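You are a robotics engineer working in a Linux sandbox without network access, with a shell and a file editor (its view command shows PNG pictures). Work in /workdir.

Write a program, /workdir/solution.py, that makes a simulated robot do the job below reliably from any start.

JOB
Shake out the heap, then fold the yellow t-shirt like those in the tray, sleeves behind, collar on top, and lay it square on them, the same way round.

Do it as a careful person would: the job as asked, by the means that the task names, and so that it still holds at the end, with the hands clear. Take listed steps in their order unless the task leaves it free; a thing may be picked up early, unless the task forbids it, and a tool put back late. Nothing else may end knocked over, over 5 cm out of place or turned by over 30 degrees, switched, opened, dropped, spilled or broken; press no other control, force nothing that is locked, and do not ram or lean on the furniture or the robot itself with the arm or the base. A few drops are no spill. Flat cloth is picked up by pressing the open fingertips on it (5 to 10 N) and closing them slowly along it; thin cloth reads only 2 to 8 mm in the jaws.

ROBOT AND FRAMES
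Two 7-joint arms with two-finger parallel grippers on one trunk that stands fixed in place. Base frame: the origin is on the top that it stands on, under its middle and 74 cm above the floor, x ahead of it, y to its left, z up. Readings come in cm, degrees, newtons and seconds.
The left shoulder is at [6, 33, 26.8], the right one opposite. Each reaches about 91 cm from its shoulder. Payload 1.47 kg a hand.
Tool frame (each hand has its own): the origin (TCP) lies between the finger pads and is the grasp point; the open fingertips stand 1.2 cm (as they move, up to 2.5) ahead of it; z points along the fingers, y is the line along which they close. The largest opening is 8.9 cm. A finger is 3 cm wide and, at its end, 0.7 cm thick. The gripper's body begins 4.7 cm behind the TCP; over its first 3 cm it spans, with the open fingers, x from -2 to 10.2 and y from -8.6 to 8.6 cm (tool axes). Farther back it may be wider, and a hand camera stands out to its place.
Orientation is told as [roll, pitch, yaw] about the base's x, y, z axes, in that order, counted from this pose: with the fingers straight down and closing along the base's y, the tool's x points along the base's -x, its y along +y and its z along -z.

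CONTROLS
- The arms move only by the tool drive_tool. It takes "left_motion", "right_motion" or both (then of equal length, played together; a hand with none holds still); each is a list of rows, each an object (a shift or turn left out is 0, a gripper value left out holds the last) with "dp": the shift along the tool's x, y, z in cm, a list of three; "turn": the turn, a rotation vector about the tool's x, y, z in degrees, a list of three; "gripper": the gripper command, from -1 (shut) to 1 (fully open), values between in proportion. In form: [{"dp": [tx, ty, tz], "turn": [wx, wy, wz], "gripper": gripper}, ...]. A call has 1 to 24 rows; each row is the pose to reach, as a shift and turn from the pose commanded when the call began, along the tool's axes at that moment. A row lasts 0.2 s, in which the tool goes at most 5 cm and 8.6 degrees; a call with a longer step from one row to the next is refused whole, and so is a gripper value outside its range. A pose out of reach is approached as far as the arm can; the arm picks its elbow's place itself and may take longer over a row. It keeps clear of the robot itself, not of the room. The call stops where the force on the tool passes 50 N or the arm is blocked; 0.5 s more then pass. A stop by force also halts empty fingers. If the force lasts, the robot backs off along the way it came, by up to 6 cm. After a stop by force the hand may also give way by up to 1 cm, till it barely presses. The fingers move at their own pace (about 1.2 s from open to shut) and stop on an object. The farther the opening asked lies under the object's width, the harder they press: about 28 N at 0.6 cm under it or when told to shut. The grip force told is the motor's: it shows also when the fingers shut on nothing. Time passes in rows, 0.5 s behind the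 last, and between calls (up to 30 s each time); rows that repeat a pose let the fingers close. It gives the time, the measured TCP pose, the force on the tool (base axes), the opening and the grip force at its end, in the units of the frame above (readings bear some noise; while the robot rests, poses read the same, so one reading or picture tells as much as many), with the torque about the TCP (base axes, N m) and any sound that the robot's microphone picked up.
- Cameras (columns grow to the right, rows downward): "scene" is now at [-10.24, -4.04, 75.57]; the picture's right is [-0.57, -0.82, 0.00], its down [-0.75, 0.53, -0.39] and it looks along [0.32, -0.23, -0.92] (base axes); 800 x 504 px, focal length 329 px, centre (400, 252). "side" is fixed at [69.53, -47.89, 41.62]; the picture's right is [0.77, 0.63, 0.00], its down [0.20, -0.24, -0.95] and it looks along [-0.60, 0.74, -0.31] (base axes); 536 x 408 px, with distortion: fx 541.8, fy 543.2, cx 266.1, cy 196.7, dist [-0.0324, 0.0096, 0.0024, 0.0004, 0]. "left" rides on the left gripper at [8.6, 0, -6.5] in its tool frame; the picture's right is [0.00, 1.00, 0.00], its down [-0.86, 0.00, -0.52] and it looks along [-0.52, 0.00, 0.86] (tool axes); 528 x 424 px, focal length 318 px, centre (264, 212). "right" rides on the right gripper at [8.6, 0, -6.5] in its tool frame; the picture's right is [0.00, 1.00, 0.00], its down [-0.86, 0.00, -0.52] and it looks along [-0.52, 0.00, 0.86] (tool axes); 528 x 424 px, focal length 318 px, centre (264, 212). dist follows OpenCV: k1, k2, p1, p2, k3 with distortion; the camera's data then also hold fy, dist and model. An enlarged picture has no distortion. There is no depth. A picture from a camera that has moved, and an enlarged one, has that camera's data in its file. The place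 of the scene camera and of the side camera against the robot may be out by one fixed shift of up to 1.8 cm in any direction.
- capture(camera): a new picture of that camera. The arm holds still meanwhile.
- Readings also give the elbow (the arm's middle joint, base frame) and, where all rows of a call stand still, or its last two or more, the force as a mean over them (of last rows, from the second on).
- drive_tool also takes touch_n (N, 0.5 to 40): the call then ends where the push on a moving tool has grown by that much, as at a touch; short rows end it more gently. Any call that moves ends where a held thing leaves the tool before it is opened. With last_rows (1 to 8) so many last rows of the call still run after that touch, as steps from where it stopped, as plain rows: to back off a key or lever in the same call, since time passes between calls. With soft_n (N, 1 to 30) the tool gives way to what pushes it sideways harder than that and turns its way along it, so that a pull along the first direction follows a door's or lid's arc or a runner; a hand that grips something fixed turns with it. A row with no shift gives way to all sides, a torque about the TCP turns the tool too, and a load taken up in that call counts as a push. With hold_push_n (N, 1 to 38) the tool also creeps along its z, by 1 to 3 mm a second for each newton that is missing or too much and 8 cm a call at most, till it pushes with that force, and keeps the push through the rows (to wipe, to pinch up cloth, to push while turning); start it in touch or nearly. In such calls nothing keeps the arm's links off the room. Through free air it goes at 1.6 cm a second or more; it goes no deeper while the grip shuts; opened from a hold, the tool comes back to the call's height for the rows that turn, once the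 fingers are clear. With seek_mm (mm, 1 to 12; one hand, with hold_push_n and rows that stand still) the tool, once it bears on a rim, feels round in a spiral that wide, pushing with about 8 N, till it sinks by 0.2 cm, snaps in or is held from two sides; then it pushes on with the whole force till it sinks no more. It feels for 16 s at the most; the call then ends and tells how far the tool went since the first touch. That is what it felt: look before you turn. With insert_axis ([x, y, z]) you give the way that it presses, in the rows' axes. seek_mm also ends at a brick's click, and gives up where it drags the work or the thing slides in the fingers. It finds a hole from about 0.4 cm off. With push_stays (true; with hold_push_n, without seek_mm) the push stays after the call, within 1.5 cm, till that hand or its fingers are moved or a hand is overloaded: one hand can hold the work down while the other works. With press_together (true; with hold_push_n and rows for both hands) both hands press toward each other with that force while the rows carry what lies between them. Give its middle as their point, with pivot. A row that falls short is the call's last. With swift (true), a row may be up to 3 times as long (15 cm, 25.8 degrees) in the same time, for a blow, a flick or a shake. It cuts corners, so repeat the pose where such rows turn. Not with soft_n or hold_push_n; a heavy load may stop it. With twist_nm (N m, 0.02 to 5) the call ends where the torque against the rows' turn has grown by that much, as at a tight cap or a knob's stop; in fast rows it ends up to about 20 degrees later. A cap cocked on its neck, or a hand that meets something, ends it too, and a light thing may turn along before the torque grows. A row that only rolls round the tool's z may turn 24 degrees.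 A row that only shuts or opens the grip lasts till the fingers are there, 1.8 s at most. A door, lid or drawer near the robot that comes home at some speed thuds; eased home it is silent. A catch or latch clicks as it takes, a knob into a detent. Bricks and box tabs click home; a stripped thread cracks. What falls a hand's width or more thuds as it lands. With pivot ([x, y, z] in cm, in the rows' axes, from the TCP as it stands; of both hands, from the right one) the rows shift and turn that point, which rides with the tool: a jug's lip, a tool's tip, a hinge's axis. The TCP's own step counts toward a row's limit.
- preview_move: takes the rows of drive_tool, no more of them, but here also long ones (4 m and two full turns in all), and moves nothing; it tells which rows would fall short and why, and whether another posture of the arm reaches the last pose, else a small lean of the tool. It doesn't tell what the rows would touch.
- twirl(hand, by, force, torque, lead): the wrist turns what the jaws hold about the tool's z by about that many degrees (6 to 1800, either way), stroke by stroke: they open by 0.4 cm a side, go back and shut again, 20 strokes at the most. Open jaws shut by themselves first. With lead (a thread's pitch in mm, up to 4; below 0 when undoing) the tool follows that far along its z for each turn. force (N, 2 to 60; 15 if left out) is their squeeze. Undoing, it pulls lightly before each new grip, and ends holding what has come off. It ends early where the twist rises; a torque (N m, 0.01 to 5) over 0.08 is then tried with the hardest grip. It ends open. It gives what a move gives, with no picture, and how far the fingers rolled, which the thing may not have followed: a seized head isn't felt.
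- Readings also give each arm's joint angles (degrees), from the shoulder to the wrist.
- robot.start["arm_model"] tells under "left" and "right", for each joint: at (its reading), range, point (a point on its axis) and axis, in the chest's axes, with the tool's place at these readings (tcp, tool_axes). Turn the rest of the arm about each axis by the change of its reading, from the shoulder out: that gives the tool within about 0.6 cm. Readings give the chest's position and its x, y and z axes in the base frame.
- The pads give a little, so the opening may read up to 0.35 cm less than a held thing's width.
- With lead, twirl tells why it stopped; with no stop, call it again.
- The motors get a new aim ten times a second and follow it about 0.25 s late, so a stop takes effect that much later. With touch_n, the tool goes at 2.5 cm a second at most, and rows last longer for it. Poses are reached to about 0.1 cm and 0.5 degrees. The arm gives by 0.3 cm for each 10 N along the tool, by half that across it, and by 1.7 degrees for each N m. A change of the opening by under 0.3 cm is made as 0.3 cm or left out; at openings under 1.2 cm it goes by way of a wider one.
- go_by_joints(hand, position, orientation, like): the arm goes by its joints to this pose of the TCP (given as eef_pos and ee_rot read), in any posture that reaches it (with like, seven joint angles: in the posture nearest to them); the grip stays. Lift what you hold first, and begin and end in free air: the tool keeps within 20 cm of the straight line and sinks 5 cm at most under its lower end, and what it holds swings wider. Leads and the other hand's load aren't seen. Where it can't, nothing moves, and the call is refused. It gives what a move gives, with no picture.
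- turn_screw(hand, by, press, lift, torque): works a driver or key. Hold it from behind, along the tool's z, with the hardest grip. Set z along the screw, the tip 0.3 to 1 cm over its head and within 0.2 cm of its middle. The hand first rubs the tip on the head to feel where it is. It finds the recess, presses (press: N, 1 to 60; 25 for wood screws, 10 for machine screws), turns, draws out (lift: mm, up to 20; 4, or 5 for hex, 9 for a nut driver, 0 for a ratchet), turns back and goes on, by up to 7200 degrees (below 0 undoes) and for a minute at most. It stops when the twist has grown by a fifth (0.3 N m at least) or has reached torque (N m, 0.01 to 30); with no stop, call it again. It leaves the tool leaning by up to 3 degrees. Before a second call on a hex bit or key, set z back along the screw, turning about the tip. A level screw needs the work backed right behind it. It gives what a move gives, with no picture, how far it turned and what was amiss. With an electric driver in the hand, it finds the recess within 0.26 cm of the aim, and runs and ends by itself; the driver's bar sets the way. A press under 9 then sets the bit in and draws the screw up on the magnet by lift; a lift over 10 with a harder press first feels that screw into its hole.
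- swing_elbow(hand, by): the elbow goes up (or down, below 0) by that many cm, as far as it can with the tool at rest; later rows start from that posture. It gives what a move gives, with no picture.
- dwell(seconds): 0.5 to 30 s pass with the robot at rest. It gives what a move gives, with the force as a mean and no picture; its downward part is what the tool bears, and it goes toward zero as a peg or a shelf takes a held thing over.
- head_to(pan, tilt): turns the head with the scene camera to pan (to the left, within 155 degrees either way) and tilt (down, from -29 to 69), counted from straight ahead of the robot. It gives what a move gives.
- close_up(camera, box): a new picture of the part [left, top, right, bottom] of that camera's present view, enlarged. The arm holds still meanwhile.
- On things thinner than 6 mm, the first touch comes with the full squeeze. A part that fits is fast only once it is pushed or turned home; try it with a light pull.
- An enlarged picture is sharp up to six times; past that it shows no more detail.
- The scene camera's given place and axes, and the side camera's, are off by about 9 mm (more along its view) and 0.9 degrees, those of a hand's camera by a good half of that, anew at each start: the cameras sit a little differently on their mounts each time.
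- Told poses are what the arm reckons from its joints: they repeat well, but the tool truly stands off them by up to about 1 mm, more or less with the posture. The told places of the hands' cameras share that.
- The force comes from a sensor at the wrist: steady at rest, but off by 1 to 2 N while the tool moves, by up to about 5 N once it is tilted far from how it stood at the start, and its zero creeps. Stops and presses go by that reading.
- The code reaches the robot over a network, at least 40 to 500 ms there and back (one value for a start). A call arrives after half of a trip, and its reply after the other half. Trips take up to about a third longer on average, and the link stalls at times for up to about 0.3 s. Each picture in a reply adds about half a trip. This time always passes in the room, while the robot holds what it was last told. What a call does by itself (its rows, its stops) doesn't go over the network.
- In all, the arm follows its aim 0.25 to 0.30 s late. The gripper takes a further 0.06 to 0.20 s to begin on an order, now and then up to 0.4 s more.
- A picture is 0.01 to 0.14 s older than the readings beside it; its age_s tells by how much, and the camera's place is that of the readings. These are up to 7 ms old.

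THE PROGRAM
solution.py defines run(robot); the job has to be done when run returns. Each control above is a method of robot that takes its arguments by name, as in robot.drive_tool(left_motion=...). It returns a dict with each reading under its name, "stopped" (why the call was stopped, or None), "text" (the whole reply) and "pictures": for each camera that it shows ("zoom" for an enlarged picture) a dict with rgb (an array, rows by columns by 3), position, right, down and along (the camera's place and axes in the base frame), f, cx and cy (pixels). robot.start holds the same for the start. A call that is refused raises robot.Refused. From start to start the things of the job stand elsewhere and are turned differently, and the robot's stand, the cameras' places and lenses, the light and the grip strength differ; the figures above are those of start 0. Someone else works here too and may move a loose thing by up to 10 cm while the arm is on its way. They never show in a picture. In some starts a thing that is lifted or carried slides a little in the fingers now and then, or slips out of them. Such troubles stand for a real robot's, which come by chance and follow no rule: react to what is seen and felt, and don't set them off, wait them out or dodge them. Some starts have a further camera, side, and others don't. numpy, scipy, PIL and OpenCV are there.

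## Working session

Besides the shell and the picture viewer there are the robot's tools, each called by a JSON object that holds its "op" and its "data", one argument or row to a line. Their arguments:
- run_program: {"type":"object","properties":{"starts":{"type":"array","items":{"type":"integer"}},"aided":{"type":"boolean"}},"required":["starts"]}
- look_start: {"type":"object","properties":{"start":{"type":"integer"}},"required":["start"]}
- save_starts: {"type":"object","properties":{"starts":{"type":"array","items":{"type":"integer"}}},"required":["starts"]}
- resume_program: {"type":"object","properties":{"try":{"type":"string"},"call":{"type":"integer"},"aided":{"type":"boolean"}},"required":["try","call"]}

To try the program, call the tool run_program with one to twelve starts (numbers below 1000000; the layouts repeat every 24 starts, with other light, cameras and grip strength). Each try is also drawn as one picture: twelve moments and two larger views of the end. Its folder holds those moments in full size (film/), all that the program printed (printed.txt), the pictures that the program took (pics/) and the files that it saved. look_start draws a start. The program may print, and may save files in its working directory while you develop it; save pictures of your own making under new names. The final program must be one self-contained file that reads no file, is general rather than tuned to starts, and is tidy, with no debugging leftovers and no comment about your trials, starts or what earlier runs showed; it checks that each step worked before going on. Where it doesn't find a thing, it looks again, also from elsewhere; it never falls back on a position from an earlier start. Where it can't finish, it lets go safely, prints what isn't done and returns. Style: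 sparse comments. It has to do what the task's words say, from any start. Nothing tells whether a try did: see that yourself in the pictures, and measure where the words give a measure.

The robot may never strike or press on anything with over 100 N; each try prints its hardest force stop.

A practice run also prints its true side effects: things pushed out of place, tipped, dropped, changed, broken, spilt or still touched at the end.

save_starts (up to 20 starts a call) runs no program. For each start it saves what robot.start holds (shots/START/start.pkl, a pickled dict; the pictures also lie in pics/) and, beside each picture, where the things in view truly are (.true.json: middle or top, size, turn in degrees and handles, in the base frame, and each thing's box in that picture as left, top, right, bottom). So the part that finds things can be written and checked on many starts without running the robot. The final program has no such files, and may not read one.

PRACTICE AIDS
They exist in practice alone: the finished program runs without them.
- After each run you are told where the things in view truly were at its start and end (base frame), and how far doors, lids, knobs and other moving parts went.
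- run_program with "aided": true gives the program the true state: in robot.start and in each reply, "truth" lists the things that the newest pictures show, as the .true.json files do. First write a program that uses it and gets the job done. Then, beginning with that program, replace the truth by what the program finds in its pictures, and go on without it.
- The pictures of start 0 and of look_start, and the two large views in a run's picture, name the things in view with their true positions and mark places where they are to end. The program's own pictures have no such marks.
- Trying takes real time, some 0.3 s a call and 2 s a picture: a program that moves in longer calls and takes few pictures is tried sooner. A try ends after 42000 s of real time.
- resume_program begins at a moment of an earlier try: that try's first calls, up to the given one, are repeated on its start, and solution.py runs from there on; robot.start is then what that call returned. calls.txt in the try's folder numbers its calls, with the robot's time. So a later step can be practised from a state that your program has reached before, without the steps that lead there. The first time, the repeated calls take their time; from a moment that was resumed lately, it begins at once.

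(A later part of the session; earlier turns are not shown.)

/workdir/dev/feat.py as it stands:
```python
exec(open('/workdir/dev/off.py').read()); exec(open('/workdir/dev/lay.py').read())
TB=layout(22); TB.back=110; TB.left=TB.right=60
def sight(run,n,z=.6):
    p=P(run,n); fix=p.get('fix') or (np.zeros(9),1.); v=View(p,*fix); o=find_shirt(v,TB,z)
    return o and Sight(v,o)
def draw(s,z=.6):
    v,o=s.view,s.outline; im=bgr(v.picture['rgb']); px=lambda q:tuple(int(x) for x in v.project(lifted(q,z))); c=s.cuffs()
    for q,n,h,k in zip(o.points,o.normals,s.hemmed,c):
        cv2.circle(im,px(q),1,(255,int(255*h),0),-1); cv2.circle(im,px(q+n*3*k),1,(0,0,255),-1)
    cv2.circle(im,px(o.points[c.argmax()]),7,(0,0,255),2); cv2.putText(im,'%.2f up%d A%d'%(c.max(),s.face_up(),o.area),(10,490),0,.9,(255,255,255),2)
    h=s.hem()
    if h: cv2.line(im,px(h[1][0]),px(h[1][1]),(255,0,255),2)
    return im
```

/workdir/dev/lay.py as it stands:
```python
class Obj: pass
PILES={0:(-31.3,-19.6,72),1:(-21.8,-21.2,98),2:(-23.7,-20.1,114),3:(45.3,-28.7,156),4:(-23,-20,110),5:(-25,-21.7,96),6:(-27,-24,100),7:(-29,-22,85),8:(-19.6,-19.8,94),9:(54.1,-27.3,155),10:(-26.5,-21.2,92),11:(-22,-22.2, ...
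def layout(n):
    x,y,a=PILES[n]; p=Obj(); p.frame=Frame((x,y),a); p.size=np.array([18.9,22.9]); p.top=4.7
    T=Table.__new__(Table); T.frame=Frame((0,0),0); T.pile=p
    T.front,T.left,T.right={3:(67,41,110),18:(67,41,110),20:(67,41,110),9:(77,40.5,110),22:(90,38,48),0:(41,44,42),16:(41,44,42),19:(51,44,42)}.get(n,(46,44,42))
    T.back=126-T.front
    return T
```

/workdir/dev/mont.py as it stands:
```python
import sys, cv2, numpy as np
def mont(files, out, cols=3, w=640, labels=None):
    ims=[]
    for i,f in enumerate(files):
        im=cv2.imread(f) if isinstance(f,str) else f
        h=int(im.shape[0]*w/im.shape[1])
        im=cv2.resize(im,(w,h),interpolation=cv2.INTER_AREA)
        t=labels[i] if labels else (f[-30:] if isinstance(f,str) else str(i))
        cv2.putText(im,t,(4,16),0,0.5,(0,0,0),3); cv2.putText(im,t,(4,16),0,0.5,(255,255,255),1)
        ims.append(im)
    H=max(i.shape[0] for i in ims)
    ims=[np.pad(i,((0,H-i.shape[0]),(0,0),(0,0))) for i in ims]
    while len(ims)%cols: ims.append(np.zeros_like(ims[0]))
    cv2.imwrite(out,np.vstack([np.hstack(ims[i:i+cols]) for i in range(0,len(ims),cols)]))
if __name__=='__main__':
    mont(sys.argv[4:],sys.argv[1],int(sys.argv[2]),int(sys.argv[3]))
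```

{"op": "run_program", "data": {
  "starts": [420,421,422,423,424,425,426,427,428,429,430,431]
}}

```text
start 420: the program ran to its end; ended at 305 s after 194 calls; force stops 0; side effects: none; picture: runs/048_start420/film.png
truly, at the start (base frame, cm): yellow t-shirt middle [14.1, -15.7, 3.2], its own corners (two of the hem, then the upper outer ends) [[14.5, -23.6, 0.1], [13.6, -16.4, 0.1], [23.9, -10.8, 0.1], [6.4, -21.2, 0.1]], the middle of its top edge [16.3, -7.3, 0.5], 20% lying open
truly, at the end (base frame, cm): yellow t-shirt middle [-15.6, -26.0, 6.2], its own corners (two of the hem, then the upper outer ends) [[-19.7, -17.1, 4.9], [-13.7, -18.7, 5.3], [-11.7, -21.6, 6.0], [-15.3, -23.7, 6.2]], the middle of its top edge [-16.7, -14.7, 4.8], 26% lying open; folded green t-shirt middle [-16.1, -24.0, 3.6], turned 5.0 degrees; folded blue t-shirt middle [-16.7, -24.0, 1.5], turned 2.0 degrees; clothes tray middle [-16.4, -24.3, 1.3], turned -86.0 degrees
The shirt is folded and lies on the pile.

start 421: the program ran to its end; ended at 280 s after 203 calls; force stops 0; side effects: none; picture: runs/048_start421/film.png
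truly, at the start (base frame, cm): yellow t-shirt middle [14.1, -15.7, 3.2], its own corners (two of the hem, then the upper outer ends) [[14.5, -23.6, 0.1], [13.6, -16.4, 0.1], [23.9, -10.8, 0.1], [6.4, -21.2, 0.1]], the middle of its top edge [16.3, -7.3, 0.5], 20% lying open
truly, at the end (base frame, cm): yellow t-shirt middle [-23.7, -20.0, 6.0], its own corners (two of the hem, then the upper outer ends) [[-34.5, -15.9, 5.6], [-23.0, -11.5, 5.1], [-19.3, -16.0, 5.7], [-23.1, -17.7, 6.1]], the middle of its top edge [-27.5, -8.0, 4.8], 29% lying open; folded green t-shirt middle [-24.4, -18.6, 3.6], turned 20.0 degrees; folded blue t-shirt middle [-24.9, -18.8, 1.5], turned 18.0 degrees; clothes tray middle [-24.6, -18.9, 1.3], turned -71.0 degrees
The shirt is folded and lies on the pile.

start 422: the program ran to its end; ended at 291 s after 207 calls; force stops 0; side effects: none; picture: runs/048_start422/film.png
truly, at the start (base frame, cm): yellow t-shirt middle [14.1, -15.7, 3.2], its own corners (two of the hem, then the upper outer ends) [[14.5, -23.6, 0.1], [13.6, -16.4, 0.1], [23.9, -10.8, 0.1], [6.4, -21.2, 0.1]], the middle of its top edge [16.3, -7.3, 0.5], 20% lying open
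truly, at the end (base frame, cm): yellow t-shirt middle [-17.8, -26.7, 6.1], its own corners (two of the hem, then the upper outer ends) [[-24.8, -18.0, 5.8], [-14.2, -19.5, 4.8], [-14.6, -24.1, 6.2], [-20.6, -27.0, 6.1]], the middle of its top edge [-18.1, -15.1, 4.8], 27% lying open; folded green t-shirt middle [-17.8, -24.9, 3.6], turned 0.0 degrees; folded blue t-shirt middle [-18.1, -25.0, 1.5], turned -2.0 degrees; clothes tray middle [-18.1, -25.1, 1.3], turned -91.0 degrees
The shirt is folded and lies on the pile.

start 423: the program ran to its end; ended at 405 s after 204 calls; force stops 0; side effects: none; picture: runs/048_start423/film.png
truly, at the start (base frame, cm): yellow t-shirt middle [14.1, -15.7, 3.2], its own corners (two of the hem, then the upper outer ends) [[14.5, -23.6, 0.1], [13.6, -16.4, 0.1], [23.9, -10.8, 0.1], [6.4, -21.2, 0.1]], the middle of its top edge [16.3, -7.3, 0.5], 20% lying open
truly, at the end (base frame, cm): yellow t-shirt middle [-28.8, -25.3, 6.1], its own corners (two of the hem, then the upper outer ends) [[-32.1, -16.8, 5.4], [-24.5, -16.1, 5.7], [-25.1, -20.8, 6.2], [-27.0, -24.2, 5.7]], the middle of its top edge [-29.4, -14.2, 4.8], 27% lying open; folded green t-shirt middle [-28.6, -23.0, 3.6], turned -1.0 degrees; folded blue t-shirt middle [-28.7, -23.1, 1.5], turned -4.0 degrees; clothes tray middle [-28.9, -23.2, 1.3], turned -92.0 degrees
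The shirt is folded and lies on the pile.

start 424: the program ran to its end; ended at 379 s after 204 calls; force stops 0; side effects: none; picture: runs/048_start424/film.png
truly, at the start (base frame, cm): yellow t-shirt middle [9.1, -15.7, 3.2], its own corners (two of the hem, then the upper outer ends) [[9.5, -23.6, 0.1], [8.6, -16.4, 0.1], [18.9, -10.8, 0.1], [1.4, -21.2, 0.1]], the middle of its top edge [11.3, -7.3, 0.5], 20% lying open
truly, at the end (base frame, cm): yellow t-shirt middle [-23.0, -22.2, 6.0], its own corners (two of the hem, then the upper outer ends) [[-27.0, -13.3, 5.5], [-18.0, -15.4, 5.6], [-22.3, -19.3, 6.2], [-26.4, -20.2, 5.6]], the middle of its top edge [-21.4, -10.3, 4.8], 28% lying open; folded green t-shirt middle [-23.1, -21.0, 3.6], turned -10.0 degrees; folded blue t-shirt middle [-23.0, -21.2, 1.5], turned -12.0 degrees; clothes tray middle [-23.4, -21.2, 1.3], turned -101.0 degrees
The shirt is folded and lies on the pile.

start 425: the program ran to its end; ended at 288 s after 206 calls; force stops 0; side effects: none; picture: runs/048_start425/film.png
truly, at the start (base frame, cm): yellow t-shirt middle [14.1, -15.7, 3.2], its own corners (two of the hem, then the upper outer ends) [[14.5, -23.6, 0.1], [13.6, -16.4, 0.1], [23.9, -10.8, 0.1], [6.4, -21.2, 0.1]], the middle of its top edge [16.3, -7.3, 0.5], 20% lying open
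truly, at the end (base frame, cm): yellow t-shirt middle [-23.6, -20.8, 5.9], its own corners (two of the hem, then the upper outer ends) [[-37.4, -16.7, 4.1], [-23.2, -11.2, 4.8], [-19.4, -17.3, 6.3], [-26.1, -18.9, 5.8]], the middle of its top edge [-29.3, -11.4, 4.8], 29% lying open; folded green t-shirt middle [-24.0, -19.7, 3.6], turned 27.0 degrees; folded blue t-shirt middle [-23.9, -20.1, 1.5], turned 25.0 degrees; clothes tray middle [-24.2, -20.1, 1.3], turned -64.0 degrees
The shirt is folded and lies on the pile.

start 426: the program ran to its end; ended at 220 s after 160 calls; force stops 0; side effects: none; picture: runs/048_start426/film.png
truly, at the start (base frame, cm): yellow t-shirt middle [40.7, 9.1, 3.2], its own corners (two of the hem, then the upper outer ends) [[48.6, 9.5, 0.1], [41.4, 8.6, 0.1], [35.8, 18.9, 0.1], [46.2, 1.4, 0.1]], the middle of its top edge [32.3, 11.3, 0.5], 20% lying open; folded green t-shirt middle [43.8, -33.1, 3.6], turned 81.0 degrees; folded blue t-shirt middle [44.0, -32.9, 1.5], turned 78.0 degrees; clothes tray middle [44.0, -33.4, 1.3], turned -11.0 degrees
truly, at the end (base frame, cm): yellow t-shirt middle [44.4, -32.7, 6.0], its own corners (two of the hem, then the upper outer ends) [[36.6, -35.6, 5.1], [37.2, -27.4, 5.2], [42.3, -34.1, 5.6], [41.8, -36.3, 5.6]], the middle of its top edge [32.2, -31.2, 4.6], 28% lying open; folded green t-shirt middle [43.8, -33.1, 3.6], turned 80.0 degrees; folded blue t-shirt middle [44.0, -32.9, 1.5], turned 78.0 degrees; clothes tray middle [44.0, -33.4, 1.3], turned -11.0 degrees
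The shirt is folded and lies on the pile.

start 427: the program ran to its end; ended at 321 s after 224 calls; force stops 0; side effects: none; picture: runs/048_start427/film.png
truly, at the start (base frame, cm): yellow t-shirt middle [19.1, -15.7, 3.2], its own corners (two of the hem, then the upper outer ends) [[19.5, -23.6, 0.1], [18.6, -16.4, 0.1], [28.9, -10.8, 0.1], [11.4, -21.2, 0.1]], the middle of its top edge [21.3, -7.3, 0.5], 20% lying open
truly, at the end (base frame, cm): yellow t-shirt middle [-22.4, -18.8, 6.1], its own corners (two of the hem, then the upper outer ends) [[-30.4, -12.2, 5.2], [-22.9, -9.6, 5.9], [-21.2, -17.0, 6.5], [-22.3, -16.4, 6.1]], the middle of its top edge [-26.4, -8.6, 4.8], 25% lying open; folded green t-shirt middle [-22.9, -16.7, 3.6], turned 19.0 degrees; folded blue t-shirt middle [-23.4, -16.9, 1.5], turned 17.0 degrees; clothes tray middle [-23.1, -17.1, 1.3], turned -72.0 degrees
The shirt is folded and lies on the pile.

start 428: the program ran to its end; ended at 217 s after 159 calls; force stops 0; side effects: none; picture: runs/048_start428/film.png
truly, at the start (base frame, cm): yellow t-shirt middle [41.3, 10.9, 3.2], its own corners (two of the hem, then the upper outer ends) [[33.4, 10.5, 0.1], [40.6, 11.4, 0.1], [46.2, 1.1, 0.1], [35.8, 18.6, 0.1]], the middle of its top edge [49.7, 8.7, 0.5], 21% lying open; folded green t-shirt middle [40.1, -29.8, 3.6], turned 111.0 degrees; folded blue t-shirt middle [40.3, -30.2, 1.5], turned 109.0 degrees; clothes tray middle [40.5, -30.0, 1.3], turned 20.0 degrees
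truly, at the end (base frame, cm): yellow t-shirt middle [40.5, -29.7, 5.8], its own corners (two of the hem, then the upper outer ends) [[35.3, -38.4, 5.1], [32.1, -29.6, 5.7], [36.0, -31.5, 5.2], [41.3, -32.8, 5.3]], the middle of its top edge [29.1, -34.3, 4.3], 30% lying open; folded green t-shirt middle [40.1, -29.8, 3.6], turned 111.0 degrees; folded blue t-shirt middle [40.3, -30.2, 1.5], turned 109.0 degrees; clothes tray middle [40.5, -30.0, 1.3], turned 20.0 degrees
The shirt is folded and lies on the pile.

start 429: the program ran to its end; ended at 295 s after 205 calls; force stops 0; side effects: none; picture: runs/048_start429/film.png
truly, at the start (base frame, cm): yellow t-shirt middle [14.1, -15.7, 3.2], its own corners (two of the hem, then the upper outer ends) [[14.5, -23.6, 0.1], [13.6, -16.4, 0.1], [23.9, -10.8, 0.1], [6.4, -21.2, 0.1]], the middle of its top edge [16.3, -7.3, 0.5], 20% lying open
truly, at the end (base frame, cm): yellow t-shirt middle [-21.7, -23.0, 5.9], its own corners (two of the hem, then the upper outer ends) [[-28.7, -15.7, 5.0], [-21.3, -13.1, 5.6], [-19.9, -20.8, 5.6], [-24.9, -22.3, 5.2]], the middle of its top edge [-24.5, -11.7, 4.8], 27% lying open; folded green t-shirt middle [-22.2, -19.8, 3.6], turned 12.0 degrees; folded blue t-shirt middle [-23.1, -19.9, 1.5], turned 10.0 degrees; clothes tray middle [-22.4, -20.2, 1.3], turned -79.0 degrees
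The shirt is folded and lies on the pile.

start 430: the program ran to its end; ended at 303 s after 174 calls; force stops 0; side effects: none; picture: runs/048_start430/film.png
truly, at the start (base frame, cm): yellow t-shirt middle [59.1, -20.7, 3.2], its own corners (two of the hem, then the upper outer ends) [[59.5, -28.6, 0.1], [58.6, -21.4, 0.1], [68.9, -15.8, 0.1], [51.4, -26.2, 0.1]], the middle of its top edge [61.3, -12.3, 0.5], 20% lying open; folded green t-shirt middle [31.4, -22.1, 3.6], turned 14.0 degrees; folded blue t-shirt middle [30.5, -22.2, 1.5], turned 11.0 degrees; clothes tray middle [31.2, -22.4, 1.3], turned -78.0 degrees
truly, at the end (base frame, cm): yellow t-shirt middle [30.4, -23.1, 6.1], its own corners (two of the hem, then the upper outer ends) [[23.4, -17.2, 4.8], [33.1, -16.3, 5.3], [27.7, -20.9, 5.7], [30.2, -20.5, 6.3]], the middle of its top edge [24.6, -11.3, 3.9], 28% lying open; folded green t-shirt middle [31.4, -22.1, 3.6], turned 14.0 degrees; folded blue t-shirt middle [30.5, -22.2, 1.5], turned 11.0 degrees; clothes tray middle [31.2, -22.4, 1.3], turned -78.0 degrees
The shirt is folded and lies on the pile.

start 431: the program ran to its end; ended at 370 s after 206 calls; force stops 0; side effects: none; picture: runs/048_start431/film.png
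truly, at the start (base frame, cm): yellow t-shirt middle [14.1, -15.7, 3.2], its own corners (two of the hem, then the upper outer ends) [[14.5, -23.6, 0.1], [13.6, -16.4, 0.1], [23.9, -10.8, 0.1], [6.4, -21.2, 0.1]], the middle of its top edge [16.3, -7.3, 0.5], 20% lying open
truly, at the end (base frame, cm): yellow t-shirt middle [-28.3, -20.6, 6.0], its own corners (two of the hem, then the upper outer ends) [[-39.9, -19.0, 5.2], [-26.1, -13.7, 5.3], [-27.6, -15.4, 5.9], [-32.4, -19.0, 5.8]], the middle of its top edge [-33.9, -9.5, 4.8], 31% lying open; folded green t-shirt middle [-28.8, -19.2, 3.6], turned 27.0 degrees; folded blue t-shirt middle [-28.7, -19.6, 1.5], turned 24.0 degrees; clothes tray middle [-28.9, -19.6, 1.3], turned -65.0 degrees
The shirt is folded and lies on the pile.
```

```bash
cd /workdir; cat dev/end.py; python3 dev/end.py 048 | grep -v ^packet | head -30
```

```text
# end.py RUNPREFIX : rectified end views of clean runs
exec(open('/workdir/dev/feat.py').read())
import json,re
np.set_printoptions(precision=1,suppress=True)
def load(f):
    d={k:np.array(v) if isinstance(v,list) else v for k,v in json.load(open(f[:-4]+'.json')).items()}; d['rgb']=cv2.imread(f)[...,::-1]; return d
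ims=[]
for pre in sys.argv[1:]:
  for d in sorted(glob.glob('/workdir/runs/'+pre+'*'),key=lambda x:int(x.split('start')[1])):
    r=os.path.basename(d); fs=sorted(glob.glob(d+'/pics/*.png'),key=lambda f:int(os.path.basename(f).split('_')[0]))
    sc=[f for f in fs if 'scene' in f and os.path.exists(f[:-4]+'.json')]
    H=Head(None); H.wide=load([f for f in sc if abs(load(f)['right'][1]+1)<.01 and abs(load(f)['along'][2]+.883)<.01][0]); H.balance_white()
    zs=[f for f in fs if 'zoom' in f]; pile=None
    for f in zs[::-1]:
        pile=find_pile(H.view(load(f)),PILE_TOP)
        if pile: break
    pile.size+=1
    last=zs[-1] if int(os.path.basename(zs[-1]).split('_')[0])>=int(os.path.basename(fs[-1]).split('_')[0]) else [f for f in sc if load(f)['along'][1]<0 and load(f)['along'][0]<0][-1]
    v=H.view(load(last)); o=find_shirt(v,TB,PILE_TOP+2); q=Sight(v,o).on_pile(pile); L=pile.frame.local(q.outline.points)
    print(r,'edges',(np.array([-L.min(0),L.max(0)])-pile.size/2).ravel(),'skew %.1f'%wrap(q.frame.angle-pile.frame.angle),'size',q.size,'pile',pile.size,'fill %.2f jut %.1f'%(q.fill,q.jut()))
    g=pile.frame.place(grid((-16,16),(-17,17),0.08)[:,::-1].transpose(1,0,2)); px=v.project(lifted(g,6.2)).astype(np.float32)
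    im=cv2.remap(np.ascontiguousarray(v.picture['rgb'][...,::-1]),px[...,0],px[...,1],1); w,h=pile.size/.16; cx,cy=200,212
    cv2.rectangle(im,(int(cx-w),int(cy-h)),(int(cx+w),int(cy+h)),(255,0,0),1); cv2.putText(im,r[9:]+' %.1f %.2f'%(q.jut(),q.fill),(2,16),0,.6,(255,255,255),2); ims.append(im)
while len(ims)%4: ims.append(ims[0]*0)
cv2.imwrite('/workdir/view/a.jpg',np.vstack([np.hstack(ims[i:i+4]) for i in range(0,len(ims),4)]))
048_start420 edges [-0.1  0.1 -0.3 -1.5] skew -2.0 size [18.2 21.5] pile [18.8 22.7] fill 0.88 jut 0.6
048_start421 edges [0.6 0.2 0.  0.6] skew -1.0 size [19.8 23.7] pile [19.2 23. ] fill 0.87 jut 1.0
048_start422 edges [ 0.4  0.   0.1 -0.3] skew -0.5 size [19.4 22.9] pile [19.  23.2] fill 0.86 jut 0.6
048_start423 edges [ 0.3  0.2 -0.4 -1. ] skew 1.9 size [18.4 21.4] pile [18.5 22.4] fill 0.88 jut 0.4
048_start424 edges [ 0.1 -0.2  0.1  0.4] skew 1.3 size [18.8 22.8] pile [18.8 22.7] fill 0.89 jut 0.4
048_start425 edges [ 1.6 -0.6  0.  -0.1] skew 4.3 size [21.  22.3] pile [19.5 23.3] fill 0.86 jut 1.1
048_start426 edges [-1.  -0.8 -0.2  1.3] skew 2.9 size [18.1 22.8] pile [19.3 22.7] fill 0.90 jut 0.2
048_start427 edges [ 0.3  0.2 -0.6 -1.2] skew 0.1 size [18.3 21.3] pile [18.7 22.4] fill 0.87 jut 0.7
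048_start428 edges [ 0.2 -0.7 -0.7  1. ] skew 1.3 size [19.3 23.6] pile [19.8 23.1] fill 0.88 jut 0.6
048_start429 edges [ 0.1  1.2 -0.4 -1.4] skew -0.2 size [18.8 22.8] pile [19.1 23. ] fill 0.90 jut 0.3
048_start430 edges [ 1.4 -0.6 -1.5  1.8] skew 1.7 size [18.2 23.8] pile [18.5 22.6] fill 0.87 jut 0.6
048_start431 edges [ 1.4 -0.1 -0.1  0.8] skew 0.7 size [20.4 23.2] pile [19.  22.5] fill 0.85 jut 1.3
```

View /workdir/view/a.jpg

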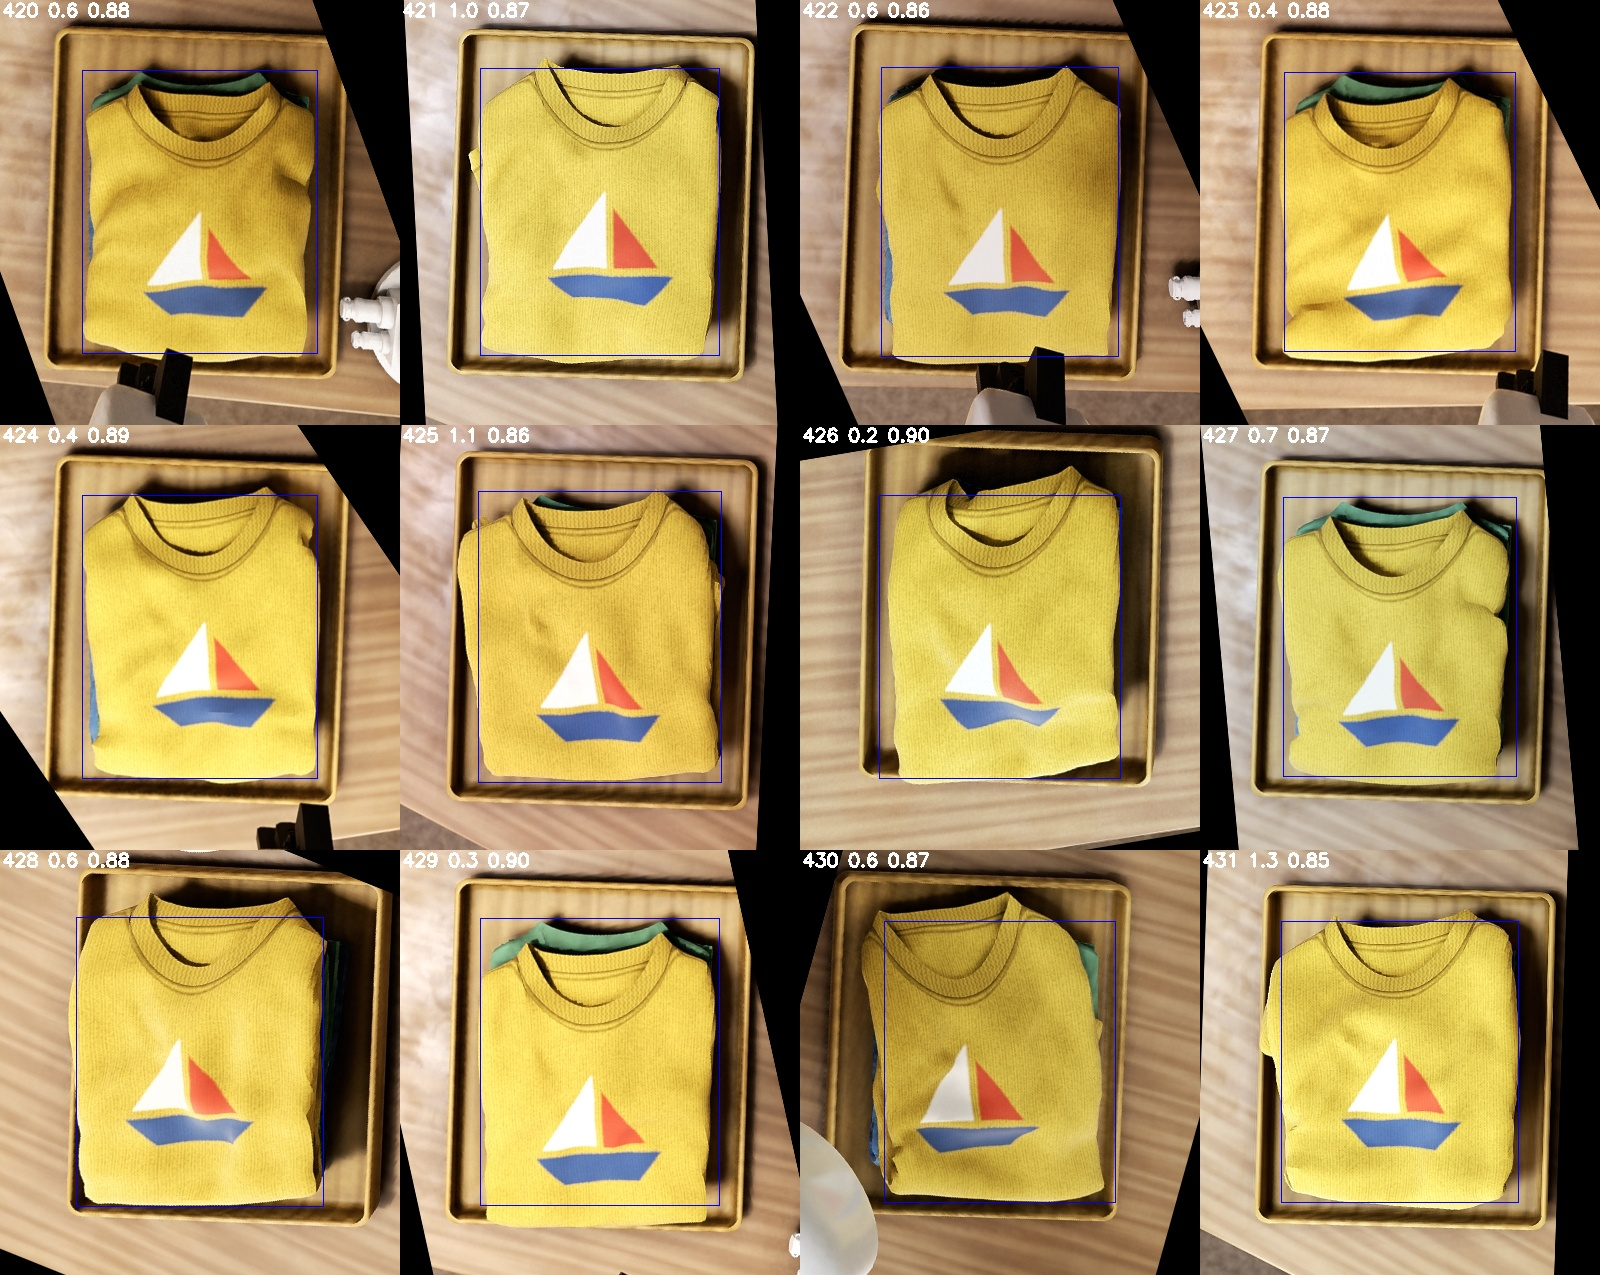

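```bash
cd /workdir && cat dev/zz.py; ls runs/048_start430/pics | grep zoom | tr '\n' ' '; python3 dev/zz.py 4 480 048_start430:95:175; tail -45 runs/048_start430/calls.txt | cut -c1-140
```

```text
# zz.py cols w RUN:a:b ... : zoom pictures a..b (python slice) of clean runs
import sys,glob,os; sys.path.insert(0,'/workdir/dev')
from mont import mont
fs=[]
for a in sys.argv[3:]:
    r,i,j=a.split(':'); z=sorted(glob.glob(f'/workdir/runs/{r}/pics/*zoom.png'),key=lambda f:int(os.path.basename(f).split('_')[0])); fs+=z[int(i) if i else None:int(j) if j else None]
mont(fs,'/workdir/view/a.jpg',int(sys.argv[1]),int(sys.argv[2]),[f.split('/')[3][9:]+' '+os.path.basename(f)[:3] for f in fs])
005_zoom.json 005_zoom.png 008_zoom.json 008_zoom.png 009_zoom.json 009_zoom.png 012_zoom.json 012_zoom.png 013_zoom.json 013_zoom.png 018_zoom.json 018_zoom.png 020_zoom.json 020_zoom.png 032_zoom.json 032_zoom.png 056_zoom.json 056_zoom.png 062_zoom.json 062_zoom.png 081_zoom.json 081_zoom.png 098_zoom.json 098_zoom.png 100_zoom.json 100_zoom.png 110_zoom.json 110_zoom.png 118_zoom.json 118_zoom.png 138_zoom.json 138_zoom.png 140_zoom.json 140_zoom.png 155_zoom.json 155_zoom.png 157_zoom.json 157_zoom.png 159_zoom.json 159_zoom.png 193_zoom.json 193_zoom.png 130 217.1 s capture
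131 220.7 s drive_tool
132 223.1 s drive_tool
133 227.3 s drive_tool
134 227.6 s preview_move
135 230.0 s drive_tool
136 233.4 s drive_tool
137 235.3 s go_by_joints
138 235.7 s capture
139 236.1 s close_up
140 236.5 s capture
141 236.9 s close_up
142 237.3 s capture
143 237.8 s close_up
144 238.3 s preview_move
145 242.3 s drive_tool
146 242.5 s capture
147 244.5 s drive_tool
148 244.8 s capture
149 248.0 s drive_tool
150 250.4 s drive_tool
151 254.0 s drive_tool
152 258.2 s drive_tool
153 263.2 s drive_tool
154 263.5 s preview_move
155 266.5 s drive_tool
156 270.1 s drive_tool
157 270.5 s preview_move
158 275.0 s drive_tool
159 277.0 s drive_tool
160 279.8 s drive_tool
161 281.8 s drive_tool
162 282.1 s preview_move
163 284.2 s drive_tool
164 285.6 s drive_tool
165 288.5 s drive_tool
166 290.1 s drive_tool
167 290.4 s preview_move
168 292.6 s drive_tool
169 293.8 s drive_tool
170 296.8 s drive_tool
171 298.3 s drive_tool
172 301.9 s drive_tool
173 302.1 s capture
174 302.6 s close_upTraceback (most recent call last):
  File "/workdir/dev/zz.py", line 7, in <module>
    mont(fs,'/workdir/view/a.jpg',int(sys.argv[1]),int(sys.argv[2]),[f.split('/')[3][9:]+' '+os.path.basename(f)[:3] for f in fs])
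    ~~~~^^^^^^^^^^^^^^^^^^^^^^^^^^^^^^^^^^^^^^^^^^^^^^^^^^^^^^^^^^^^^^^^^^^^^^^^^^^^^^^^^^^^^^^^^^^^^^^^^^^^^^^^^^^^^^^^^^^^^^^^^^
  File "/workdir/dev/mont.py", line 11, in mont
    H=max(i.shape[0] for i in ims)
ValueError: max() iterable argument is empty
```

View /workdir/view/a.jpg

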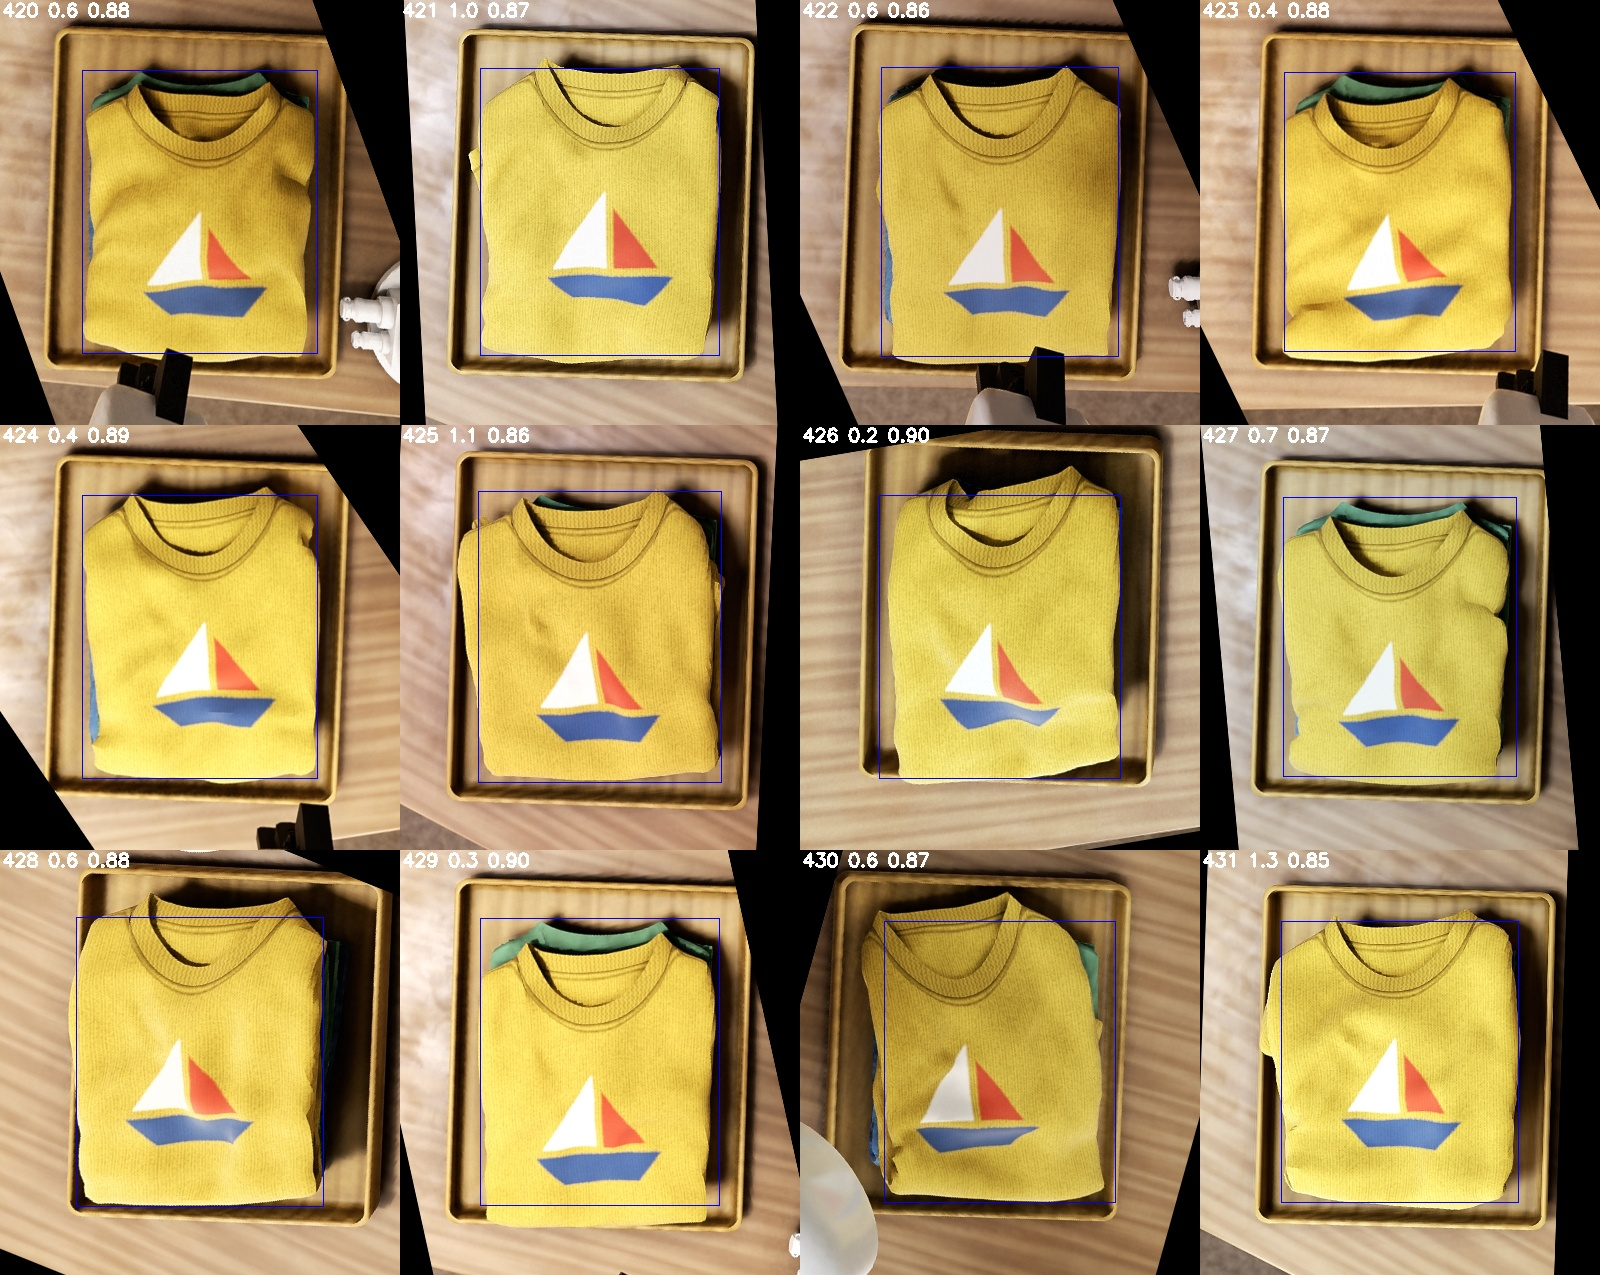

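```bash
cd /workdir && python3 dev/zz.py 3 600 048_start430:-11:
```

```text
(no output)
```

View /workdir/view/a.jpg

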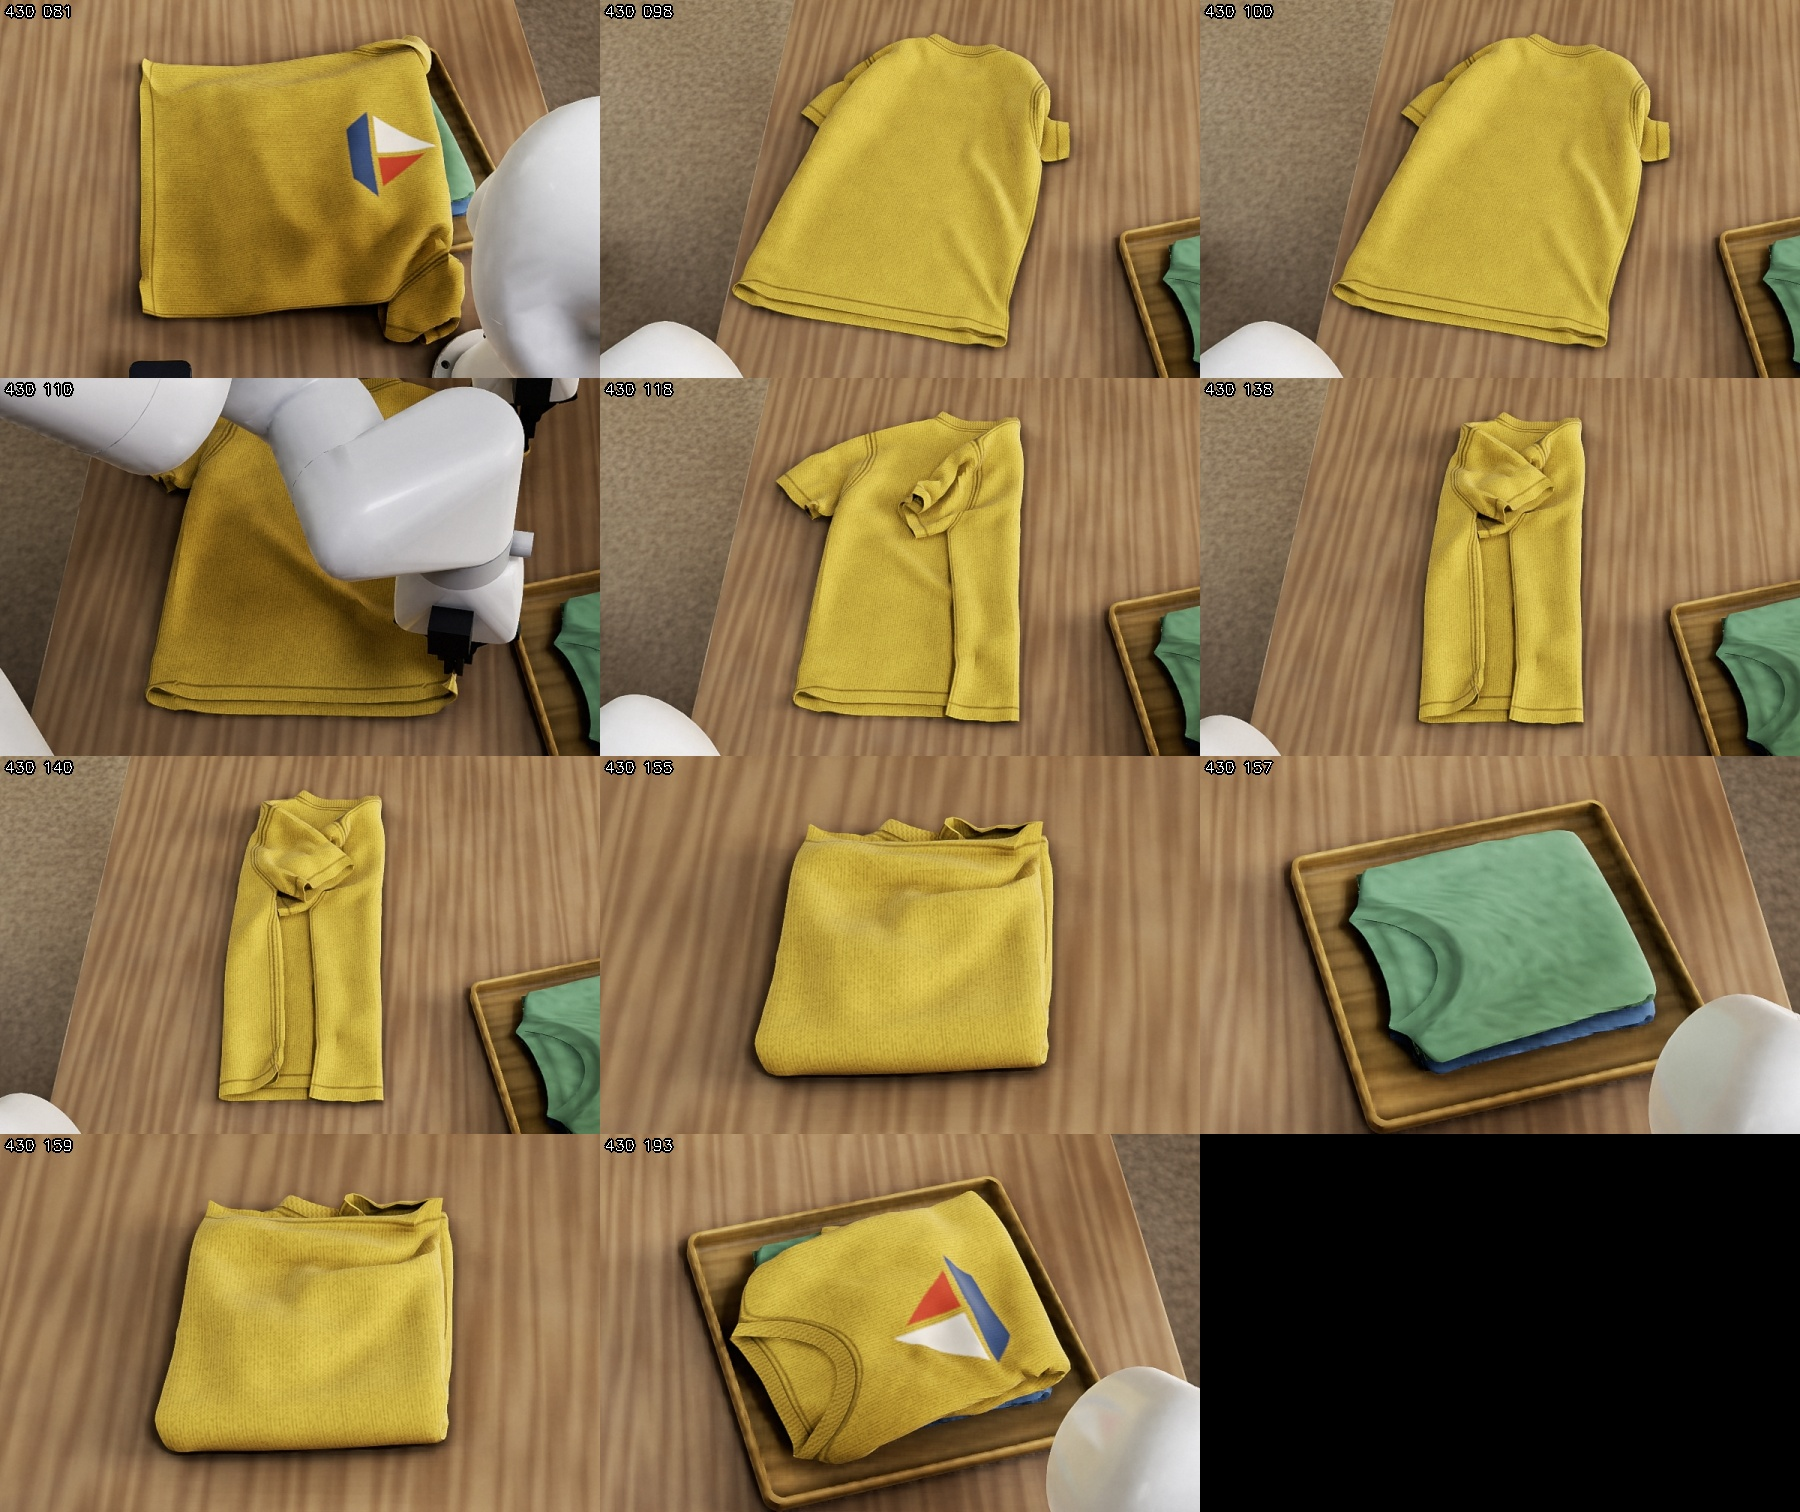

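View /workdir/runs/048_start430/film.png

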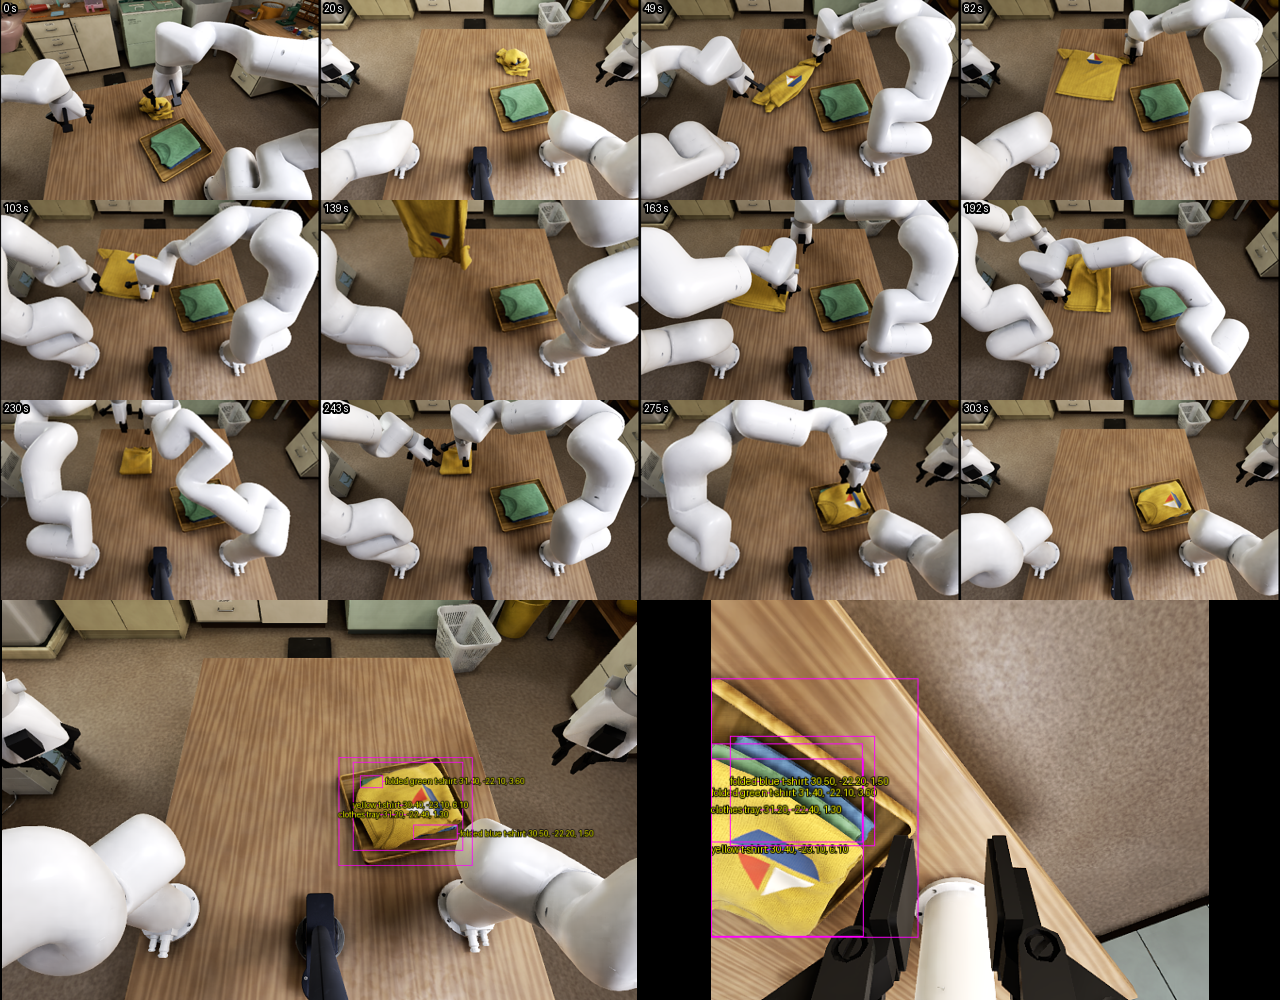

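```bash
cd /workdir && cat dev/rv.py; cat dev/feat.py | head -30; cat dev/off.py; grep -h "^side\|^drawn" runs/040_start360/log.txt runs/040_start363/log.txt | cut -c1-200
```

```text
exec(open('/workdir/dev/off.py').read())
import re
# rectified views of the shirt at each 'fit' line
def rect(r,n,fr,ur=(-14,27),vr=(-3,47),k=9):
    p=P(r,n); v=View(p,*p['fix']); g=grid(ur,vr,1/k); pts=lifted(fr.place(g),.6); px=v.project(pts).astype(np.float32)
    im=cv2.remap(bgr(p['rgb']),px[...,0],px[...,1],cv2.INTER_LINEAR); im=np.ascontiguousarray(im.transpose(1,0,2)[::-1])
    q=lambda uv:(int((uv[0]-ur[0])*k),int((vr[1]-uv[1])*k))
    for u in(-9.4,9.4): cv2.line(im,q((u,-3)),q((u,47)),(0,0,255),1)
    for t in p['truth'] or []:
        if 'yellow' in t['name']:
            for c in t['own_corners']: cv2.circle(im,q(fr.local(c[:2])),3,(255,0,0),-1)
    return im
if __name__=='__main__':
  ims=[];lab=[]
  for r in sys.argv[3:]:
    L=[]
    for l in open(f'/workdir/runs/{r}/log.txt'):
        if l[0]=='#': n=int(l.split()[0][1:])
        if l.startswith('fit '): x=[float(a) for a in re.findall(r'-?\d+\.?\d*',l)]; L.append((n,Frame(x[:2],x[2])))
    for i in eval(sys.argv[2]):
        if i<len(L): ims.append(rect(r,*L[i])); lab.append(f'{r[9:]} {L[i][0]}')
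  mont(ims,'/workdir/view/a.jpg',int(sys.argv[1]),1920//int(sys.argv[1]),lab)
exec(open('/workdir/dev/off.py').read()); exec(open('/workdir/dev/lay.py').read())
TB=layout(22); TB.back=110; TB.left=TB.right=60
def sight(run,n,z=.6):
    p=P(run,n); fix=p.get('fix') or (np.zeros(9),1.); v=View(p,*fix); o=find_shirt(v,TB,z)
    return o and Sight(v,o)
def draw(s,z=.6):
    v,o=s.view,s.outline; im=bgr(v.picture['rgb']); px=lambda q:tuple(int(x) for x in v.project(lifted(q,z))); c=s.cuffs()
    for q,n,h,k in zip(o.points,o.normals,s.hemmed,c):
        cv2.circle(im,px(q),1,(255,int(255*h),0),-1); cv2.circle(im,px(q+n*3*k),1,(0,0,255),-1)
    cv2.circle(im,px(o.points[c.argmax()]),7,(0,0,255),2); cv2.putText(im,'%.2f up%d A%d'%(c.max(),s.face_up(),o.area),(10,490),0,.9,(255,255,255),2)
    h=s.hem()
    if h: cv2.line(im,px(h[1][0]),px(h[1][1]),(255,0,255),2)
    return im
import glob, pickle, sys, os
sys.path.insert(0,'/workdir/dev')
for _f in sorted(glob.glob('/workdir/src/*.py')): exec(compile(open(_f).read(),_f,'exec'))
from mont import mont
np.set_printoptions(suppress=True, precision=2, linewidth=200)
def P(run,n):
    d=pickle.load(open(f'/workdir/runs/{run}/p%03d.pkl'%n,'rb')); d['rgb']=cv2.imdecode(d['rgb'],1); return d
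def pics(run): return sorted(int(os.path.basename(f)[1:4]) for f in glob.glob(f'/workdir/runs/{run}/p[0-9]*.pkl'))
def bgr(a): return np.ascontiguousarray(a[...,::-1])
side -1 ['right', 'left'] [array([-18. ,  30.8]), array([-14. ,   3.5])] 8.93564278359761 9.339514089021302
drawn [-9.4 -0.1] -2.688915760103754
side 1 ['left'] [array([18.6, 30.4]), array([14. ,  3.5])] 0 9.339514089021302
side 1 ['right', 'left'] [array([18.3, 31.2]), array([14.2,  3.5])] 9.074949271659909 9.34520001956517
drawn [10.2  1.5] 2.1203263843585765
side -1 ['left', 'right'] [array([-22. ,  31.7]), array([-14.1,   3.5])] 0.0 9.34520001956517
```

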